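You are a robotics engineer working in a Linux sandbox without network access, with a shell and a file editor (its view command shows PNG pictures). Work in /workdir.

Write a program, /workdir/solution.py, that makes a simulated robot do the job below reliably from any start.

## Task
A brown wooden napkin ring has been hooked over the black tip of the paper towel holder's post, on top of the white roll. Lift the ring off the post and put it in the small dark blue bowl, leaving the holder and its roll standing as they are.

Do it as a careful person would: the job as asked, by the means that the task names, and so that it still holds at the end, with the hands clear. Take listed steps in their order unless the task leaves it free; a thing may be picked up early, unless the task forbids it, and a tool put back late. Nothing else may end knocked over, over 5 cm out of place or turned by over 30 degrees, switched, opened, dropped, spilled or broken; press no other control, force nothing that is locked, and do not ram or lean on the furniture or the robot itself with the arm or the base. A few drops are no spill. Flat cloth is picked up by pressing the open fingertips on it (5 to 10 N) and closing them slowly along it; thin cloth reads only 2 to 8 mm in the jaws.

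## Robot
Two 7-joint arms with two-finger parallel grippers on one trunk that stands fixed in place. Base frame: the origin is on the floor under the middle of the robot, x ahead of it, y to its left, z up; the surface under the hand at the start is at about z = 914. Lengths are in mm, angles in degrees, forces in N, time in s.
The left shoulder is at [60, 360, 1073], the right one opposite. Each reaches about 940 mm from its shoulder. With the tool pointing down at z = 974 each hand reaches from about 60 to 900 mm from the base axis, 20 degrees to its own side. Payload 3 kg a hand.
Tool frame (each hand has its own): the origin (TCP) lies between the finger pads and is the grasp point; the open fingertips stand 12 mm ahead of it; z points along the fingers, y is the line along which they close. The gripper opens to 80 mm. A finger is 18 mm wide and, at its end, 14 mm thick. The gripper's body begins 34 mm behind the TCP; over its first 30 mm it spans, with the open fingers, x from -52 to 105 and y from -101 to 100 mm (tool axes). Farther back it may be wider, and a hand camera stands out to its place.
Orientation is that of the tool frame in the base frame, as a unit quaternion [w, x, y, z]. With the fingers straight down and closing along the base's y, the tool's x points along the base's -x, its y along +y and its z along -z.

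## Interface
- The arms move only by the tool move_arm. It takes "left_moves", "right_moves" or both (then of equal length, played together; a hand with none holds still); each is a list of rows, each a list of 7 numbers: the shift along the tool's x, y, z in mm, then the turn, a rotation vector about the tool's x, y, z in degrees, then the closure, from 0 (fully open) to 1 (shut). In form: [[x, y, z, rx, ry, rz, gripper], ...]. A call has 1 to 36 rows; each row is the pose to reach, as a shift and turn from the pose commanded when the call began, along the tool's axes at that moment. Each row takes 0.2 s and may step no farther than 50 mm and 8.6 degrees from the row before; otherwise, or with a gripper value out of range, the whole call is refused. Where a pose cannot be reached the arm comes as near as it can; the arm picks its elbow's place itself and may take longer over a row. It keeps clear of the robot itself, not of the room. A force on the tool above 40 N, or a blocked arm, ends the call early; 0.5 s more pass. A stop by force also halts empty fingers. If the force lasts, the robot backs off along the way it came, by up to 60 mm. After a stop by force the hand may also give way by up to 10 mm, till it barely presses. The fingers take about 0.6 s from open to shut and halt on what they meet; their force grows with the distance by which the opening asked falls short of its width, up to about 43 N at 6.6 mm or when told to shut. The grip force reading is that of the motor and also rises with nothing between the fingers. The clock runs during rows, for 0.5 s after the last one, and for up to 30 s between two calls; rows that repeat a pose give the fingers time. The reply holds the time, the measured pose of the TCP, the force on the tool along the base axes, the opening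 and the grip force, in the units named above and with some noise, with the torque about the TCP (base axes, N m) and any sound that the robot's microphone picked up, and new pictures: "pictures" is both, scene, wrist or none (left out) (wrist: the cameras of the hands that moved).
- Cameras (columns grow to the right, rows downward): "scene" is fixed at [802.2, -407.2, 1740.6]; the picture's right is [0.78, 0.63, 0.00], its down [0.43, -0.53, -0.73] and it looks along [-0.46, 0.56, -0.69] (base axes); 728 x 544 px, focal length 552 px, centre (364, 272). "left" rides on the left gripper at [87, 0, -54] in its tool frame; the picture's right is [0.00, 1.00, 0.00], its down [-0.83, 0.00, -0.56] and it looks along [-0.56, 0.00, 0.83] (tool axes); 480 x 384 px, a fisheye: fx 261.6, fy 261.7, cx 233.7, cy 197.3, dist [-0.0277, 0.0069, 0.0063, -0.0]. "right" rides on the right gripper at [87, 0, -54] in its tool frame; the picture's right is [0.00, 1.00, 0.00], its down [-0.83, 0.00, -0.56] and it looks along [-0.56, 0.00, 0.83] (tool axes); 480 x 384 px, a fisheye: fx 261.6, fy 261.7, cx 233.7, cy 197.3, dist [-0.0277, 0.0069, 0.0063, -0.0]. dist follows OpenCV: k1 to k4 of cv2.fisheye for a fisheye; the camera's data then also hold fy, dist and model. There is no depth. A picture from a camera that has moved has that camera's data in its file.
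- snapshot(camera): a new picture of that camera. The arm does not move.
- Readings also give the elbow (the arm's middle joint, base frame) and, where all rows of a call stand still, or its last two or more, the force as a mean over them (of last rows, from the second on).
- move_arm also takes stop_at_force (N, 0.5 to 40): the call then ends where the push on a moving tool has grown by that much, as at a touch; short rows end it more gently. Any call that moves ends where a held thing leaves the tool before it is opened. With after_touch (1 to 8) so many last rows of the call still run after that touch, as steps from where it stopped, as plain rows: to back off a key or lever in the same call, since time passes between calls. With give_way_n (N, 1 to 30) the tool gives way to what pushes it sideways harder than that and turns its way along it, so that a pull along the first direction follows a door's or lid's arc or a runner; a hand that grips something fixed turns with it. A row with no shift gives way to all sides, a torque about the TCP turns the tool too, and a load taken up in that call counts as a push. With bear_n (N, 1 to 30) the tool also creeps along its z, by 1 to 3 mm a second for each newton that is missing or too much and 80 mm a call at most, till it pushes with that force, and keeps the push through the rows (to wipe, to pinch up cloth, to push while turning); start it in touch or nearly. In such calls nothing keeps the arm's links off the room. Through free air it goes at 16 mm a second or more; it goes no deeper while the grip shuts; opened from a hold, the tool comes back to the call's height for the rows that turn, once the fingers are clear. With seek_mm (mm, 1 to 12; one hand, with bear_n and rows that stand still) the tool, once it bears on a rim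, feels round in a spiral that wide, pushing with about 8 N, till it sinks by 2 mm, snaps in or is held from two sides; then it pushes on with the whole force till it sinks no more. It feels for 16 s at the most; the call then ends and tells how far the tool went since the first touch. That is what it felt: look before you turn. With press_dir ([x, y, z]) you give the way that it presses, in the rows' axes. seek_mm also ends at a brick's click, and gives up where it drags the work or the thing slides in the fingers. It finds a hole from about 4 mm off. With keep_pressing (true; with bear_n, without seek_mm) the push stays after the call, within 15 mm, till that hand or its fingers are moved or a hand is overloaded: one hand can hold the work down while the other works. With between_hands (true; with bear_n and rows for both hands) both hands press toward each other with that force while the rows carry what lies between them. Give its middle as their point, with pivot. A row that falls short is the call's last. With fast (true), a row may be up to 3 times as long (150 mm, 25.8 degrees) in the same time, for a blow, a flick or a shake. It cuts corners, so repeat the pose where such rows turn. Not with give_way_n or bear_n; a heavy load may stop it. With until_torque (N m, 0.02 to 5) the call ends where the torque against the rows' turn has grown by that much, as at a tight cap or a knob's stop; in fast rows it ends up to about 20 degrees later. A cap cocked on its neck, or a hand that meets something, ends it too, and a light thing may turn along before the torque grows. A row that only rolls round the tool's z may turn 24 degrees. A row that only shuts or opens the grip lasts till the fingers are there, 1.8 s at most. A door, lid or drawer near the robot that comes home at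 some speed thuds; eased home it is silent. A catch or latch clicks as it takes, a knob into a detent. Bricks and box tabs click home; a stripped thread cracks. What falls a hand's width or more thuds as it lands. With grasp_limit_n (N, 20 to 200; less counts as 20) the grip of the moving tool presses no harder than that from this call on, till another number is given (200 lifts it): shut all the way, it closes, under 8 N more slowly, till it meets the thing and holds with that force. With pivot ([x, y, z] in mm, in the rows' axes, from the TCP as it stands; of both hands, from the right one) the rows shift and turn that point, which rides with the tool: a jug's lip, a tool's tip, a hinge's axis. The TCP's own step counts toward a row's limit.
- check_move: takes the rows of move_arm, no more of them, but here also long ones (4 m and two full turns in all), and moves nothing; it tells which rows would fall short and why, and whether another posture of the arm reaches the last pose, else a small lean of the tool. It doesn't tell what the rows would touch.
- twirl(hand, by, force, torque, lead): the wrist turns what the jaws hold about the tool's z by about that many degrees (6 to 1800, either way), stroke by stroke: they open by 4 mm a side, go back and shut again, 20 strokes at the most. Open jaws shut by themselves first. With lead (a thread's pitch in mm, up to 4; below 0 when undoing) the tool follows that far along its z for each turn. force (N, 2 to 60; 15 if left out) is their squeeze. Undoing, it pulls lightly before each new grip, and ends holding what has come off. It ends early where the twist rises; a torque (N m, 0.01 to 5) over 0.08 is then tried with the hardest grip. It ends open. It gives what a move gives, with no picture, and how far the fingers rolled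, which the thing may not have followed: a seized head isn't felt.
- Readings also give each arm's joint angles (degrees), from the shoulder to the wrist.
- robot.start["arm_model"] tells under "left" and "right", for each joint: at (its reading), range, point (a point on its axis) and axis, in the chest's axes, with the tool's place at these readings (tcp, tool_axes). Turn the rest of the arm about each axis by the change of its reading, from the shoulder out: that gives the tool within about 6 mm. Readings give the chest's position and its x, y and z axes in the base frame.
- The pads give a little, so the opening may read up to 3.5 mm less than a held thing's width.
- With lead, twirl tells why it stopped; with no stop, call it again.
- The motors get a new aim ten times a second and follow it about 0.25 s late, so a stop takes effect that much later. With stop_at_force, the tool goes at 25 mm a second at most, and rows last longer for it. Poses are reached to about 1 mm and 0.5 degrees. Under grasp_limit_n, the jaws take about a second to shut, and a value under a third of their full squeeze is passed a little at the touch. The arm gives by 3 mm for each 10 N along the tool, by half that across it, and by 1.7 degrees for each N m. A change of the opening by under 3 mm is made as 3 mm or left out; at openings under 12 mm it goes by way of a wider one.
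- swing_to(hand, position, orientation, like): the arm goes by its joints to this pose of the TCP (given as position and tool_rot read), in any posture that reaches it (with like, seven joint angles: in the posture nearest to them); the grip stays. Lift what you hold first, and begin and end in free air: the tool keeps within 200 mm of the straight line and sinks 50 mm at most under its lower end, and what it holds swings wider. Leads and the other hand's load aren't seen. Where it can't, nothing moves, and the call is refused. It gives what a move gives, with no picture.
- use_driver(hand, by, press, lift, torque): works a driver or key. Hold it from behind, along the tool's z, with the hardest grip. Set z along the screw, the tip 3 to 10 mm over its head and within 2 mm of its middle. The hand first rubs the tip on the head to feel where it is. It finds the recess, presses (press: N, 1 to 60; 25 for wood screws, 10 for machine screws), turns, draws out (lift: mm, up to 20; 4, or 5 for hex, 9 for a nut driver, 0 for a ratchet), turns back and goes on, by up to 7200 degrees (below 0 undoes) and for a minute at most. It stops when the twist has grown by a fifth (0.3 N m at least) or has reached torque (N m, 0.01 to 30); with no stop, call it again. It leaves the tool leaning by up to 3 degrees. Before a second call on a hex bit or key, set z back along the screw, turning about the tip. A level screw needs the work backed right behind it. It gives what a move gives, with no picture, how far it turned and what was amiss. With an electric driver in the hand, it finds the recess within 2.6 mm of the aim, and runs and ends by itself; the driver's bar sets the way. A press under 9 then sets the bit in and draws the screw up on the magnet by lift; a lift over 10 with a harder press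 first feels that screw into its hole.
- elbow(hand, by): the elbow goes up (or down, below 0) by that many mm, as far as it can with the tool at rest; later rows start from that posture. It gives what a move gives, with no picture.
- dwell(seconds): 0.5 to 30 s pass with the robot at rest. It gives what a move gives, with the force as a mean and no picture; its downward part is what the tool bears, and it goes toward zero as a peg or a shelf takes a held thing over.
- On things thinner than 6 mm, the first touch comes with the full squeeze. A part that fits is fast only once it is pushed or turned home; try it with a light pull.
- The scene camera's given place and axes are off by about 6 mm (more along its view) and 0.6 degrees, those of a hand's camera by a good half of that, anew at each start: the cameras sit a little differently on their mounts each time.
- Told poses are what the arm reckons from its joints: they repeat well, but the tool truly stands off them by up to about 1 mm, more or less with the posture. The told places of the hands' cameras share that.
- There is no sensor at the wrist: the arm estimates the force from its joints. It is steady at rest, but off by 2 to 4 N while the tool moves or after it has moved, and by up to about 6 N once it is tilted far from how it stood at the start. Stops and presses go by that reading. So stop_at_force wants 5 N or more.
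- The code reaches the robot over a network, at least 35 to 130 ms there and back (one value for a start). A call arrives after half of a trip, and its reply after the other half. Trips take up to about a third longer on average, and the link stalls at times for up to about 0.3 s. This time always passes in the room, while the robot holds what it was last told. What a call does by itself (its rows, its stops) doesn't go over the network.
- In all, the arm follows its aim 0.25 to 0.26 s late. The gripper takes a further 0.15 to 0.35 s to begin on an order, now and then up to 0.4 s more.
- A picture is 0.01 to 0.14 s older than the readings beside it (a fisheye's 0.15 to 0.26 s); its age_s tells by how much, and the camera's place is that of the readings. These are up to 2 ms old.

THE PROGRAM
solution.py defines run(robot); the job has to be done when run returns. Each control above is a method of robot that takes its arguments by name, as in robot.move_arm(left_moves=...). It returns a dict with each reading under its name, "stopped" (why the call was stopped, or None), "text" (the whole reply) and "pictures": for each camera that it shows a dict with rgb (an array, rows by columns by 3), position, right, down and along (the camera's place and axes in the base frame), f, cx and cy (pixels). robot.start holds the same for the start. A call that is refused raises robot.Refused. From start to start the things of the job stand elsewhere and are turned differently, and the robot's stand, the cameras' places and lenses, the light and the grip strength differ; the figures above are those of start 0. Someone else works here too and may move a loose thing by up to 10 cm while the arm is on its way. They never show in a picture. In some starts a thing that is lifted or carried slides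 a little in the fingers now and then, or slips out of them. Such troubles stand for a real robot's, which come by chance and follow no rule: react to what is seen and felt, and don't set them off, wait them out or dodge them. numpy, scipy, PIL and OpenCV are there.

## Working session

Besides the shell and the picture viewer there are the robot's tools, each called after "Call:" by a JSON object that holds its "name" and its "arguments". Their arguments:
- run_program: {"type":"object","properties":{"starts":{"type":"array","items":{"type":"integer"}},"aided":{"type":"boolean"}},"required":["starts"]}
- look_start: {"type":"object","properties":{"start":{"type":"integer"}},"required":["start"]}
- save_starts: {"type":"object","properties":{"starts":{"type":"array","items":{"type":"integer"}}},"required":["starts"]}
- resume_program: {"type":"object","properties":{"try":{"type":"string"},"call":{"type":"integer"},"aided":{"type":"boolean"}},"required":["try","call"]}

Start 0 reads:
time_s: 0.0
left_position: [412.0, 256.4, 1411.4]
left_tool_rot: [0.0, 0.0, 1.0, 0.0]
left_force: [0.0, 0.0, 0.0]
left_torque: [0.0, 0.0, 0.0]
left_width: 80.0
left_grasp_force: 0.0
left_joint angles: [3.5, -23.0, 8.4, 90.3, 3.5, 112.4, 12.6]
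left_elbow: [11.0, 351.2, 1395.9]
right_position: [386.2, -137.6, 1422.0]
right_tool_rot: [0.001, 0.0, 1.0, -0.001]
right_force: [0.0, 0.0, 0.0]
right_torque: [0.0, 0.0, 0.0]
right_width: 80.0
right_grasp_force: 0.1
right_joint angles: [21.2, -17.0, 9.4, 83.0, 2.9, 113.8, 31.3]
right_elbow: [42.1, -352.9, 1398.9]
chest position: [0.0, -0.1, 1073.0]
chest axes: [[1.0, -0.0002, 0.0], [0.0002, 1.0, 0.0], [0.0, 0.0, 1.0]]
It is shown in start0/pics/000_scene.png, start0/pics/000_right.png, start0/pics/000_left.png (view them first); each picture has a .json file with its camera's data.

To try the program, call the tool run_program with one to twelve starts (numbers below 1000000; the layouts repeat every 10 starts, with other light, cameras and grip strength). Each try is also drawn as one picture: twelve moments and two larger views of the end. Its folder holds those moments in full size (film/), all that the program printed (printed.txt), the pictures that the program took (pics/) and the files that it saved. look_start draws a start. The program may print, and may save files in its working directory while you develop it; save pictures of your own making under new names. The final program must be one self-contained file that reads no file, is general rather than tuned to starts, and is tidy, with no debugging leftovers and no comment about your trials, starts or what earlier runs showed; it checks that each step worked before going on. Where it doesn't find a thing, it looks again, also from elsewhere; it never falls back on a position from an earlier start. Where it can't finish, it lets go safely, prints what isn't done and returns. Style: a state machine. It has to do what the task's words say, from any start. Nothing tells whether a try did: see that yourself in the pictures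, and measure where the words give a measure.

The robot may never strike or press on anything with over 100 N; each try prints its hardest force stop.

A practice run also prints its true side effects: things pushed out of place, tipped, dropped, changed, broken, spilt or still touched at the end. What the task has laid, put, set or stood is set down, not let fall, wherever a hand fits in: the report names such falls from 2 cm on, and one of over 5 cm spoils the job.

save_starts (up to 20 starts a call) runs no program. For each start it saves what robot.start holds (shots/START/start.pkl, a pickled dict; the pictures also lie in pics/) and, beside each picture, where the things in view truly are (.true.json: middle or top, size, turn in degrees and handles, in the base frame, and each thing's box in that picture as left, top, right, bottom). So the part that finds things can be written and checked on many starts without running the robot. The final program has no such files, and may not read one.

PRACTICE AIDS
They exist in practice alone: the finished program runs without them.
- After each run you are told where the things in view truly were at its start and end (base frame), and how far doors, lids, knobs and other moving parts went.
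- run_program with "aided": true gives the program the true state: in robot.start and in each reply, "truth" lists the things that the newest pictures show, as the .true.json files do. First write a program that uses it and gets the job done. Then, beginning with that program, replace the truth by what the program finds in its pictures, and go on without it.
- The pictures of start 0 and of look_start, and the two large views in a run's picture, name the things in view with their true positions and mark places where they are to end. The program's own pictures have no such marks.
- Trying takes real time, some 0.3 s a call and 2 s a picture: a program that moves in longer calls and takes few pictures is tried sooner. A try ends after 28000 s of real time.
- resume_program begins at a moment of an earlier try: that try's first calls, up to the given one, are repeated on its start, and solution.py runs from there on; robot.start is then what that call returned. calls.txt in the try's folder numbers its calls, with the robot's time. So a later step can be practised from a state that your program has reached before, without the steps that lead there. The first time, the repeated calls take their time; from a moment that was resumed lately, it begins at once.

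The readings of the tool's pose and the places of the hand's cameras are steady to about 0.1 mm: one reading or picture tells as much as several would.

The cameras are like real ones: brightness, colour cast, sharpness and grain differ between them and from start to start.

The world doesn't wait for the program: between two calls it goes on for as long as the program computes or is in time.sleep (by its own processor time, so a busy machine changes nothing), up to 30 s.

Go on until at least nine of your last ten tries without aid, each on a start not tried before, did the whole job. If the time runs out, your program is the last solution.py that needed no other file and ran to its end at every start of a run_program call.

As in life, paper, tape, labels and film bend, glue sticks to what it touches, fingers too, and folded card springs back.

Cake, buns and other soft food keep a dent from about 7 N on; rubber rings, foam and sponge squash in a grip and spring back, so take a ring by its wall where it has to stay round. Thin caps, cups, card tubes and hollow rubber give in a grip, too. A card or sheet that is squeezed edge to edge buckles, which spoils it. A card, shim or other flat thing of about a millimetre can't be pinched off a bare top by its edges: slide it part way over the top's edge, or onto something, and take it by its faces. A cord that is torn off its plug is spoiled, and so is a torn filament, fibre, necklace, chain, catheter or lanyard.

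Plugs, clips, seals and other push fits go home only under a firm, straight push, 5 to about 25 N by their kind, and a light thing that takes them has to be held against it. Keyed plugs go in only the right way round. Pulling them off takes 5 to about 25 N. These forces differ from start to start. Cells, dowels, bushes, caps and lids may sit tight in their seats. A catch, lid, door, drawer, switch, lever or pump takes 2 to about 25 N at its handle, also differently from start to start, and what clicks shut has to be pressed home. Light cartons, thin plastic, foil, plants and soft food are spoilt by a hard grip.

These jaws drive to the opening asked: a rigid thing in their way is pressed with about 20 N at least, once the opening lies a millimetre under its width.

```bash
cd /workdir; ls -laR . | head -50; cat start0/pics/*.json; nproc; python3 -c "import cv2, scipy, numpy; print(cv2.__version__, scipy.__version__, numpy.__version__)"
```

```text
.:
total 16
drwxr-xr-x  4 agent agent 4096 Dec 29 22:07 .
drwxr-xr-x 22 root  root  4096 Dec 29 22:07 ..
drwxr-xr-x  2 agent agent 4096 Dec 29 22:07 pics
drwxr-xr-x  3 agent agent 4096 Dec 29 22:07 start0

./pics:
total 8
drwxr-xr-x 2 agent agent 4096 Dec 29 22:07 .
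drwxr-xr-x 4 agent agent 4096 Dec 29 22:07 ..

./start0:
total 12
drwxr-xr-x 3 agent agent 4096 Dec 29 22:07 .
drwxr-xr-x 4 agent agent 4096 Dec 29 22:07 ..
drwxr-xr-x 2 agent agent 4096 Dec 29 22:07 pics

./start0/pics:
total 1252
drwxr-xr-x 2 agent agent   4096 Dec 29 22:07 .
drwxr-xr-x 3 agent agent   4096 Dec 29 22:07 ..
-rw-r--r-- 1 agent agent    263 Jan  1  1970 000_left.json
-rw-r--r-- 1 agent agent 298159 Jan  1  1970 000_left.png
-rw-r--r-- 1 agent agent    269 Jan  1  1970 000_right.json
-rw-r--r-- 1 agent agent 268459 Jan  1  1970 000_right.png
-rw-r--r-- 1 agent agent    196 Jan  1  1970 000_scene.json
-rw-r--r-- 1 agent agent 689353 Jan  1  1970 000_scene.png
{"position": [325.5, 256.1, 1465.7], "right": [-0.0001, 1.0, 0.0002], "down": [0.826, -0.0, 0.5636], "along": [0.5636, 0.0003, -0.826], "f": 261.6, "cx": 233.7, "cy": 197.3, "fy": 261.7, "dist": [-0.0277, 0.0069, 0.0063, -0.0], "model": "fisheye", "age_s": 0.239}{"position": [300.0, -137.4, 1475.9], "right": [-0.001, 1.0, -0.0024], "down": [0.8257, 0.0021, 0.5641], "along": [0.5641, -0.0014, -0.8257], "f": 261.6, "cx": 233.7, "cy": 197.3, "fy": 261.7, "dist": [-0.0277, 0.0069, 0.0063, -0.0], "model": "fisheye", "age_s": 0.214}{"position": [802.2, -407.2, 1740.6], "right": [0.7768, 0.6298, 0.0], "down": [0.4325, -0.5335, -0.7269], "along": [-0.4578, 0.5646, -0.6868], "f": 552.3, "cx": 364.0, "cy": 272.0, "age_s": 0.099}2
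4.12.0 1.16.1 2.3.5
```

View /workdir/start0/pics/000_scene.png

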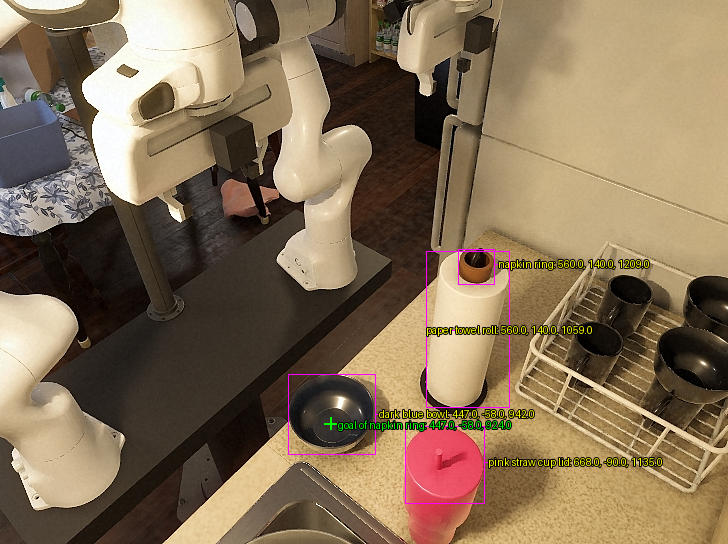

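View /workdir/start0/pics/000_right.png

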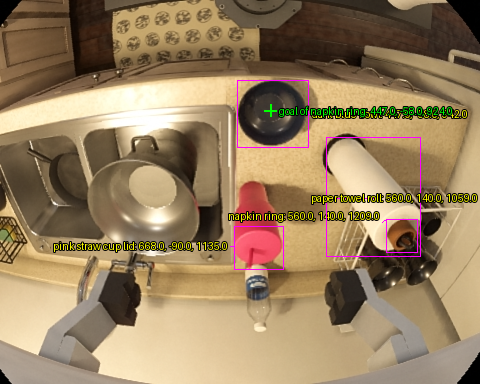

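View /workdir/start0/pics/000_left.png

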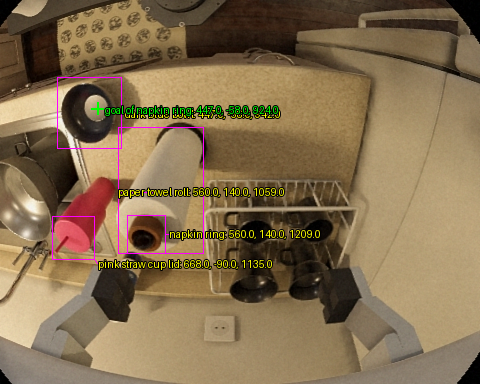

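Call:
{"name": "save_starts", "arguments": {"starts": [0,1,2,3,4,5,6,7,8,9,10,11,12,13,14,15,16,17,18,19]}}

```text
shots/0: start.pkl, pics/000_scene.true.json, pics/000_right.true.json, pics/000_left.true.json
shots/1: start.pkl, pics/000_scene.true.json, pics/000_right.true.json, pics/000_left.true.json
shots/2: start.pkl, pics/000_scene.true.json, pics/000_right.true.json, pics/000_left.true.json
shots/3: start.pkl, pics/000_scene.true.json, pics/000_right.true.json, pics/000_left.true.json
shots/4: start.pkl, pics/000_scene.true.json, pics/000_right.true.json, pics/000_left.true.json
shots/5: start.pkl, pics/000_scene.true.json, pics/000_right.true.json, pics/000_left.true.json
shots/6: start.pkl, pics/000_scene.true.json, pics/000_right.true.json, pics/000_left.true.json
shots/7: start.pkl, pics/000_scene.true.json, pics/000_right.true.json, pics/000_left.true.json
shots/8: start.pkl, pics/000_scene.true.json, pics/000_right.true.json, pics/000_left.true.json
shots/9: start.pkl, pics/000_scene.true.json, pics/000_right.true.json, pics/000_left.true.json
shots/10: start.pkl, pics/000_scene.true.json, pics/000_right.true.json, pics/000_left.true.json
shots/11: start.pkl, pics/000_scene.true.json, pics/000_right.true.json, pics/000_left.true.json
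shots/12: start.pkl, pics/000_scene.true.json, pics/000_right.true.json, pics/000_left.true.json
shots/13: start.pkl, pics/000_scene.true.json, pics/000_right.true.json, pics/000_left.true.json
shots/14: start.pkl, pics/000_scene.true.json, pics/000_right.true.json, pics/000_left.true.json
shots/15: start.pkl, pics/000_scene.true.json, pics/000_right.true.json, pics/000_left.true.json
shots/16: start.pkl, pics/000_scene.true.json, pics/000_right.true.json, pics/000_left.true.json
shots/17: start.pkl, pics/000_scene.true.json, pics/000_right.true.json, pics/000_left.true.json
shots/18: start.pkl, pics/000_scene.true.json, pics/000_right.true.json, pics/000_left.true.json
shots/19: start.pkl, pics/000_scene.true.json, pics/000_right.true.json, pics/000_left.true.json
```

```bash
cd /workdir; ls shots/0 shots/0/pics; cat shots/0/pics/*.true.json; python3 -c "
import pickle, pprint
d=pickle.load(open('shots/0/start.pkl','rb'))
for k,v in d.items():
    if k=='pictures':
        for c,p in v.items(): print(c,{a:(b if a!='rgb' else b.shape) for a,b in p.items()})
    else: print(k); pprint.pprint(v, width=200)
"
```

```text
shots/0:
pics
start.pkl

shots/0/pics:
000_left.json
000_left.png
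000_left.true.json
000_right.json
000_right.png
000_right.true.json
000_scene.json
000_scene.png
000_scene.true.json
{"time_s": 0.0, "things": [{"name": "napkin ring", "centre": [560.0, 140.0, 1209.0], "size": [47.0, 47.0, 25.0], "yaw": -90.0, "tilt": 0, "foot_top_z": [1197.0, 1222.0], "box": [127, 215, 165, 253]}, {"name": "dark blue bowl", "centre": [447.0, -58.0, 942.0], "size": [140.0, 136.0, 56.0], "yaw": -53.0, "tilt": 0, "foot_top_z": [914.0, 970.0], "box": [57, 77, 121, 148]}, {"name": "paper towel roll", "centre": [560.0, 140.0, 1059.0], "size": [94.0, 94.0, 275.0], "yaw": -90.0, "tilt": 0, "foot_top_z": [922.0, 1197.0], "box": [118, 127, 203, 253]}, {"name": "pink straw cup lid", "centre": [668.0, -90.0, 1135.0], "size": [96.0, 96.0, 61.0], "yaw": -90.0, "tilt": 0, "foot_top_z": [1104.0, 1165.0], "box": [52, 216, 94, 259]}]}{"time_s": 0.0, "things": [{"name": "napkin ring", "centre": [560.0, 140.0, 1209.0], "size": [47.0, 47.0, 25.0], "yaw": -90.0, "tilt": 0, "foot_top_z": [1197.0, 1222.0], "box": [386, 219, 417, 252]}, {"name": "dark blue bowl", "centre": [447.0, -58.0, 942.0], "size": [140.0, 136.0, 56.0], "yaw": -53.0, "tilt": 0, "foot_top_z": [914.0, 970.0], "box": [237, 80, 308, 147]}, {"name": "paper towel roll", "centre": [560.0, 140.0, 1059.0], "size": [94.0, 94.0, 275.0], "yaw": -90.0, "tilt": 0, "foot_top_z": [922.0, 1197.0], "box": [326, 137, 420, 256]}, {"name": "pink straw cup lid", "centre": [668.0, -90.0, 1135.0], "size": [96.0, 96.0, 61.0], "yaw": -90.0, "tilt": 0, "foot_top_z": [1104.0, 1165.0], "box": [234, 226, 283, 269]}]}{"time_s": 0.0, "things": [{"name": "napkin ring", "centre": [560.0, 140.0, 1209.0], "size": [47.0, 47.0, 25.0], "yaw": -90.0, "tilt": 0, "foot_top_z": [1197.0, 1222.0], "box": [458, 249, 494, 284]}, {"name": "dark blue bowl",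 "centre": [447.0, -58.0, 942.0], "size": [140.0, 136.0, 56.0], "yaw": -53.0, "tilt": 0, "foot_top_z": [914.0, 970.0], "box": [288, 374, 375, 454]}, {"name": "paper towel roll", "centre": [560.0, 140.0, 1059.0], "size": [94.0, 94.0, 275.0], "yaw": -90.0, "tilt": 0, "foot_top_z": [922.0, 1197.0], "box": [426, 251, 509, 407]}, {"name": "pink straw cup lid", "centre": [668.0, -90.0, 1135.0], "size": [96.0, 96.0, 61.0], "yaw": -90.0, "tilt": 0, "foot_top_z": [1104.0, 1165.0], "box": [405, 426, 484, 503]}]}stopped
None
text
('time_s: 0.0\n'
 'left_position: [412.0, 256.4, 1411.4]\n'
 'left_tool_rot: [0.0, 0.0, 1.0, 0.0]\n'
 'left_force: [0.0, 0.0, 0.0]\n'
 'left_torque: [0.0, 0.0, 0.0]\n'
 'left_width: 80.0\n'
 'left_grasp_force: 0.0\n'
 'left_joint angles: [3.5, -23.0, 8.4, 90.3, 3.5, 112.4, 12.6]\n'
 'left_elbow: [11.0, 351.2, 1395.9]\n'
 'right_position: [386.2, -137.6, 1422.0]\n'
 'right_tool_rot: [0.001, 0.0, 1.0, -0.001]\n'
 'right_force: [0.0, 0.0, 0.0]\n'
 'right_torque: [0.0, 0.0, 0.0]\n'
 'right_width: 80.0\n'
 'right_grasp_force: 0.1\n'
 'right_joint angles: [21.2, -17.0, 9.4, 83.0, 2.9, 113.8, 31.3]\n'
 'right_elbow: [42.1, -352.9, 1398.9]\n'
 'chest position: [0.0, -0.1, 1073.0]\n'
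 'chest axes: [[1.0, -0.0002, 0.0], [0.0002, 1.0, 0.0], [0.0, 0.0, 1.0]]')
time_s
0.0
left_position
[412.0, 256.4, 1411.4]
left_tool_rot
[0.0, 0.0, 1.0, 0.0]
left_force
[0.0, 0.0, 0.0]
left_torque
[0.0, 0.0, 0.0]
left_width
80.0
left_grasp_force
0.0
left_joint angles
[3.5, -23.0, 8.4, 90.3, 3.5, 112.4, 12.6]
left_elbow
[11.0, 351.2, 1395.9]
right_position
[386.2, -137.6, 1422.0]
right_tool_rot
[0.001, 0.0, 1.0, -0.001]
right_force
[0.0, 0.0, 0.0]
right_torque
[0.0, 0.0, 0.0]
right_width
80.0
right_grasp_force
0.1
right_joint angles
[21.2, -17.0, 9.4, 83.0, 2.9, 113.8, 31.3]
right_elbow
[42.1, -352.9, 1398.9]
chest position
[0.0, -0.1, 1073.0]
chest axes
[[1.0, -0.0002, 0.0], [0.0002, 1.0, 0.0], [0.0, 0.0, 1.0]]
scene {'position': array([ 802.2, -407.2, 1740.6]), 'right': array([0.7768, 0.6298, 0.    ]), 'down': array([ 0.4325, -0.5335, -0.7269]), 'along': array([-0.4578,  0.5646, -0.6868]), 'f': 552.3, 'cx': 364.0, 'cy': 272.0, 'age_s': 0.099, 'rgb': (544, 728, 3)}
right {'position': array([ 300. , -137.4, 1475.9]), 'right': array([-0.001 ,  1.    , -0.0024]), 'down': array([0.8257, 0.0021, 0.5641]), 'along': array([ 0.5641, -0.0014, -0.8257]), 'f': 261.6, 'cx': 233.7, 'cy': 197.3, 'fy': 261.7, 'dist': array([-0.0277,  0.0069,  0.0063, -0.    ]), 'model': 'fisheye', 'age_s': 0.214, 'rgb': (384, 480, 3)}
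left {'position': array([ 325.5,  256.1, 1465.7]), 'right': array([-1.e-04,  1.e+00,  2.e-04]), 'down': array([ 0.826 , -0.    ,  0.5636]), 'along': array([ 5.636e-01,  3.000e-04, -8.260e-01]), 'f': 261.6, 'cx': 233.7, 'cy': 197.3, 'fy': 261.7, 'dist': array([-0.0277,  0.0069,  0.0063, -0.    ]), 'model': 'fisheye', 'age_s': 0.239, 'rgb': (384, 480, 3)}
arm_model
{'left': {'at': [3.45, -22.96, 8.43, 90.28, 3.54, 112.39, 12.56],
          'axis': [[0.0, 0.0, -1.0], [0.0602, 0.9982, 0.0], [0.3893, -0.0235, -0.9208], [0.1943, 0.9793, 0.0572], [-0.9023, 0.2013, -0.3813], [0.2177, 0.976, 0.0001], [-0.0004, 0.0, 1.0]],
          'point': [[60.0, 360.0, 0.0], [60.0, 360.0, 0.0], [-63.0, 367.4, 291.0], [11.3, 350.8, 322.8], [326.0, 275.4, 545.4], [326.0, 275.4, 545.4], [411.9, 256.2, 438.4]],
          'range': [[-164.0, 164.0], [-99.0, 99.0], [-164.0, 164.0], [6.0, 174.0], [-164.0, 164.0], [-33.0, 179.0], [-209.0, 119.0]],
          'slides': [False, False, False, False, False, False, False],
          'tcp': [411.9, 256.2, 338.4],
          'tool_axes': [[-1.0, 0.0002, -0.0004], [0.0002, 1.0, 0.0], [0.0004, 0.0, -1.0]]},
 'right': {'at': [21.19, -16.98, 9.45, 82.98, 2.86, 113.77, 31.35],
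           'axis': [[0.0, 0.0, 1.0], [-0.3614, 0.9324, 0.0], [-0.2723, -0.1055, 0.9564], [-0.5029, 0.863, -0.0479], [0.7809, 0.4775, 0.4027], [-0.5208, 0.8537, -0.0023], [0.0009, -0.0021, -1.0]],
           'point': [[60.0, -360.0, 0.0], [60.0, -360.0, 0.0], [-26.0, -393.4, 302.2], [41.6, -352.6, 326.0], [311.0, -182.9, 556.1], [311.0, -182.9, 556.1], [386.2, -137.3, 449.0]],
           'range': [[-164.0, 164.0], [-99.0, 99.0], [-164.0, 164.0], [6.0, 174.0], [-164.0, 164.0], [-33.0, 179.0], [-209.0, 119.0]],
           'slides': [False, False, False, False, False, False, False],
           'tcp': [386.3, -137.5, 349.0],
           'tool_axes': [[-1.0, -0.0006, -0.0009], [-0.0006, 1.0, -0.0021], [0.0009, -0.0021, -1.0]]}}
```

```bash
cd /workdir; mkdir -p dev; cat > dev/montage.py <<'E'
import pickle, numpy as np, cv2, json
for cam,cols,sc in (('scene',3,0.8),('left',4,1),('right',4,1)):
    ims=[]
    for s in range(12):
        d=pickle.load(open(f'shots/{s}/start.pkl','rb'))
        im=np.ascontiguousarray(d['pictures'][cam]['rgb'][:,:,::-1]).copy()
        im=cv2.resize(im,None,fx=sc,fy=sc,interpolation=cv2.INTER_AREA)
        cv2.putText(im,str(s),(5,25),0,0.8,(0,255,0),2)
        ims.append(im)
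    rows=[np.hstack(ims[i:i+cols]) for i in range(0,12,cols)]
    cv2.imwrite(f'dev/m_{cam}.png',np.vstack(rows))
for s in range(20):
    d=pickle.load(open(f'shots/{s}/start.pkl','rb'))
    print(s,d['left_position'],d['right_position'],d['chest position'],d['pictures']['scene']['position'])
    seen={}
    for cam in ('scene','left','right'):
        t=json.load(open(f'shots/{s}/pics/000_{cam}.true.json'))
        if s<0: print(t)
E
python3 dev/montage.py
```

```text
0 [412.0, 256.4, 1411.4] [386.2, -137.6, 1422.0] [0.0, -0.1, 1073.0] [ 802.2 -407.2 1740.6]
1 [389.3, 130.2, 1427.4] [430.0, -224.2, 1434.7] [0.1, 0.1, 1073.1] [ 887.2  523.7 1677.1]
2 [408.4, 261.6, 1436.0] [311.1, -126.0, 1467.0] [-0.0, -0.1, 1072.9] [ 836.4 -452.  1654. ]
3 [454.6, 169.5, 1394.3] [424.7, -234.6, 1405.2] [0.1, 0.0, 1072.9] [ 871.8  247.6 1850.8]
4 [414.4, 252.8, 1386.0] [327.4, -76.1, 1462.8] [0.0, 0.1, 1073.1] [ 886.1 -306.8 1791.5]
5 [305.4, 139.6, 1473.4] [318.9, -106.0, 1444.7] [-0.2, 0.1, 1073.1] [ 636.2  521.6 1815.1]
6 [396.0, 110.4, 1404.8] [446.5, -189.7, 1387.6] [-0.1, -0.1, 1073.0] [ 635.5 -618.  1718.8]
7 [315.7, 114.5, 1476.2] [389.3, -129.9, 1433.9] [0.0, -0.2, 1073.2] [ 852.  -511.8 1686.2]
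8 [396.8, 104.2, 1388.4] [441.6, -200.8, 1421.6] [-0.0, 0.1, 1073.0] [ 932.5 -167.5 1823.3]
9 [314.9, 114.6, 1471.5] [372.3, -172.5, 1439.4] [-0.1, -0.1, 1072.9] [ 882.3 -484.4 1708.4]
10 [445.2, 192.4, 1413.8] [388.4, -133.7, 1436.5] [0.0, 0.0, 1073.0] [ 762.2 -479.4 1717.8]
11 [513.8, 158.9, 1364.2] [362.4, -193.1, 1449.7] [0.1, 0.0, 1072.9] [ 886.4 -562.2 1730.8]
12 [381.8, 150.4, 1441.3] [326.8, -77.4, 1462.7] [0.1, 0.0, 1072.9] [ 151.2 -626.5 1601.6]
13 [457.2, 161.8, 1364.4] [443.9, -197.2, 1384.6] [0.0, -0.0, 1072.8] [ 244.   560.2 1725.8]
14 [365.9, 186.6, 1445.8] [312.9, -122.8, 1473.1] [-0.0, -0.1, 1073.0] [ 536.3 -533.5 1770.8]
15 [311.4, 125.8, 1461.2] [431.9, -221.1, 1419.6] [0.1, -0.0, 1073.0] [ 492.5 -732.5 1643.5]
16 [398.3, 98.0, 1399.0] [365.6, -187.4, 1461.2] [-0.0, 0.2, 1072.9] [ 934.8 -419.7 1713.4]
17 [475.7, 202.3, 1388.0] [314.9, -117.4, 1443.1] [0.1, -0.1, 1073.0] [ 841.2 -418.6 1772.6]
18 [444.1, 195.9, 1417.5] [447.9, -187.1, 1385.2] [0.1, -0.0, 1072.9] [ 697.3  400.  1852.7]
19 [441.5, 201.4, 1412.8] [359.3, -198.9, 1449.3] [0.0, 0.2, 1073.0] [ 686.4 -661.7 1601.8]
```

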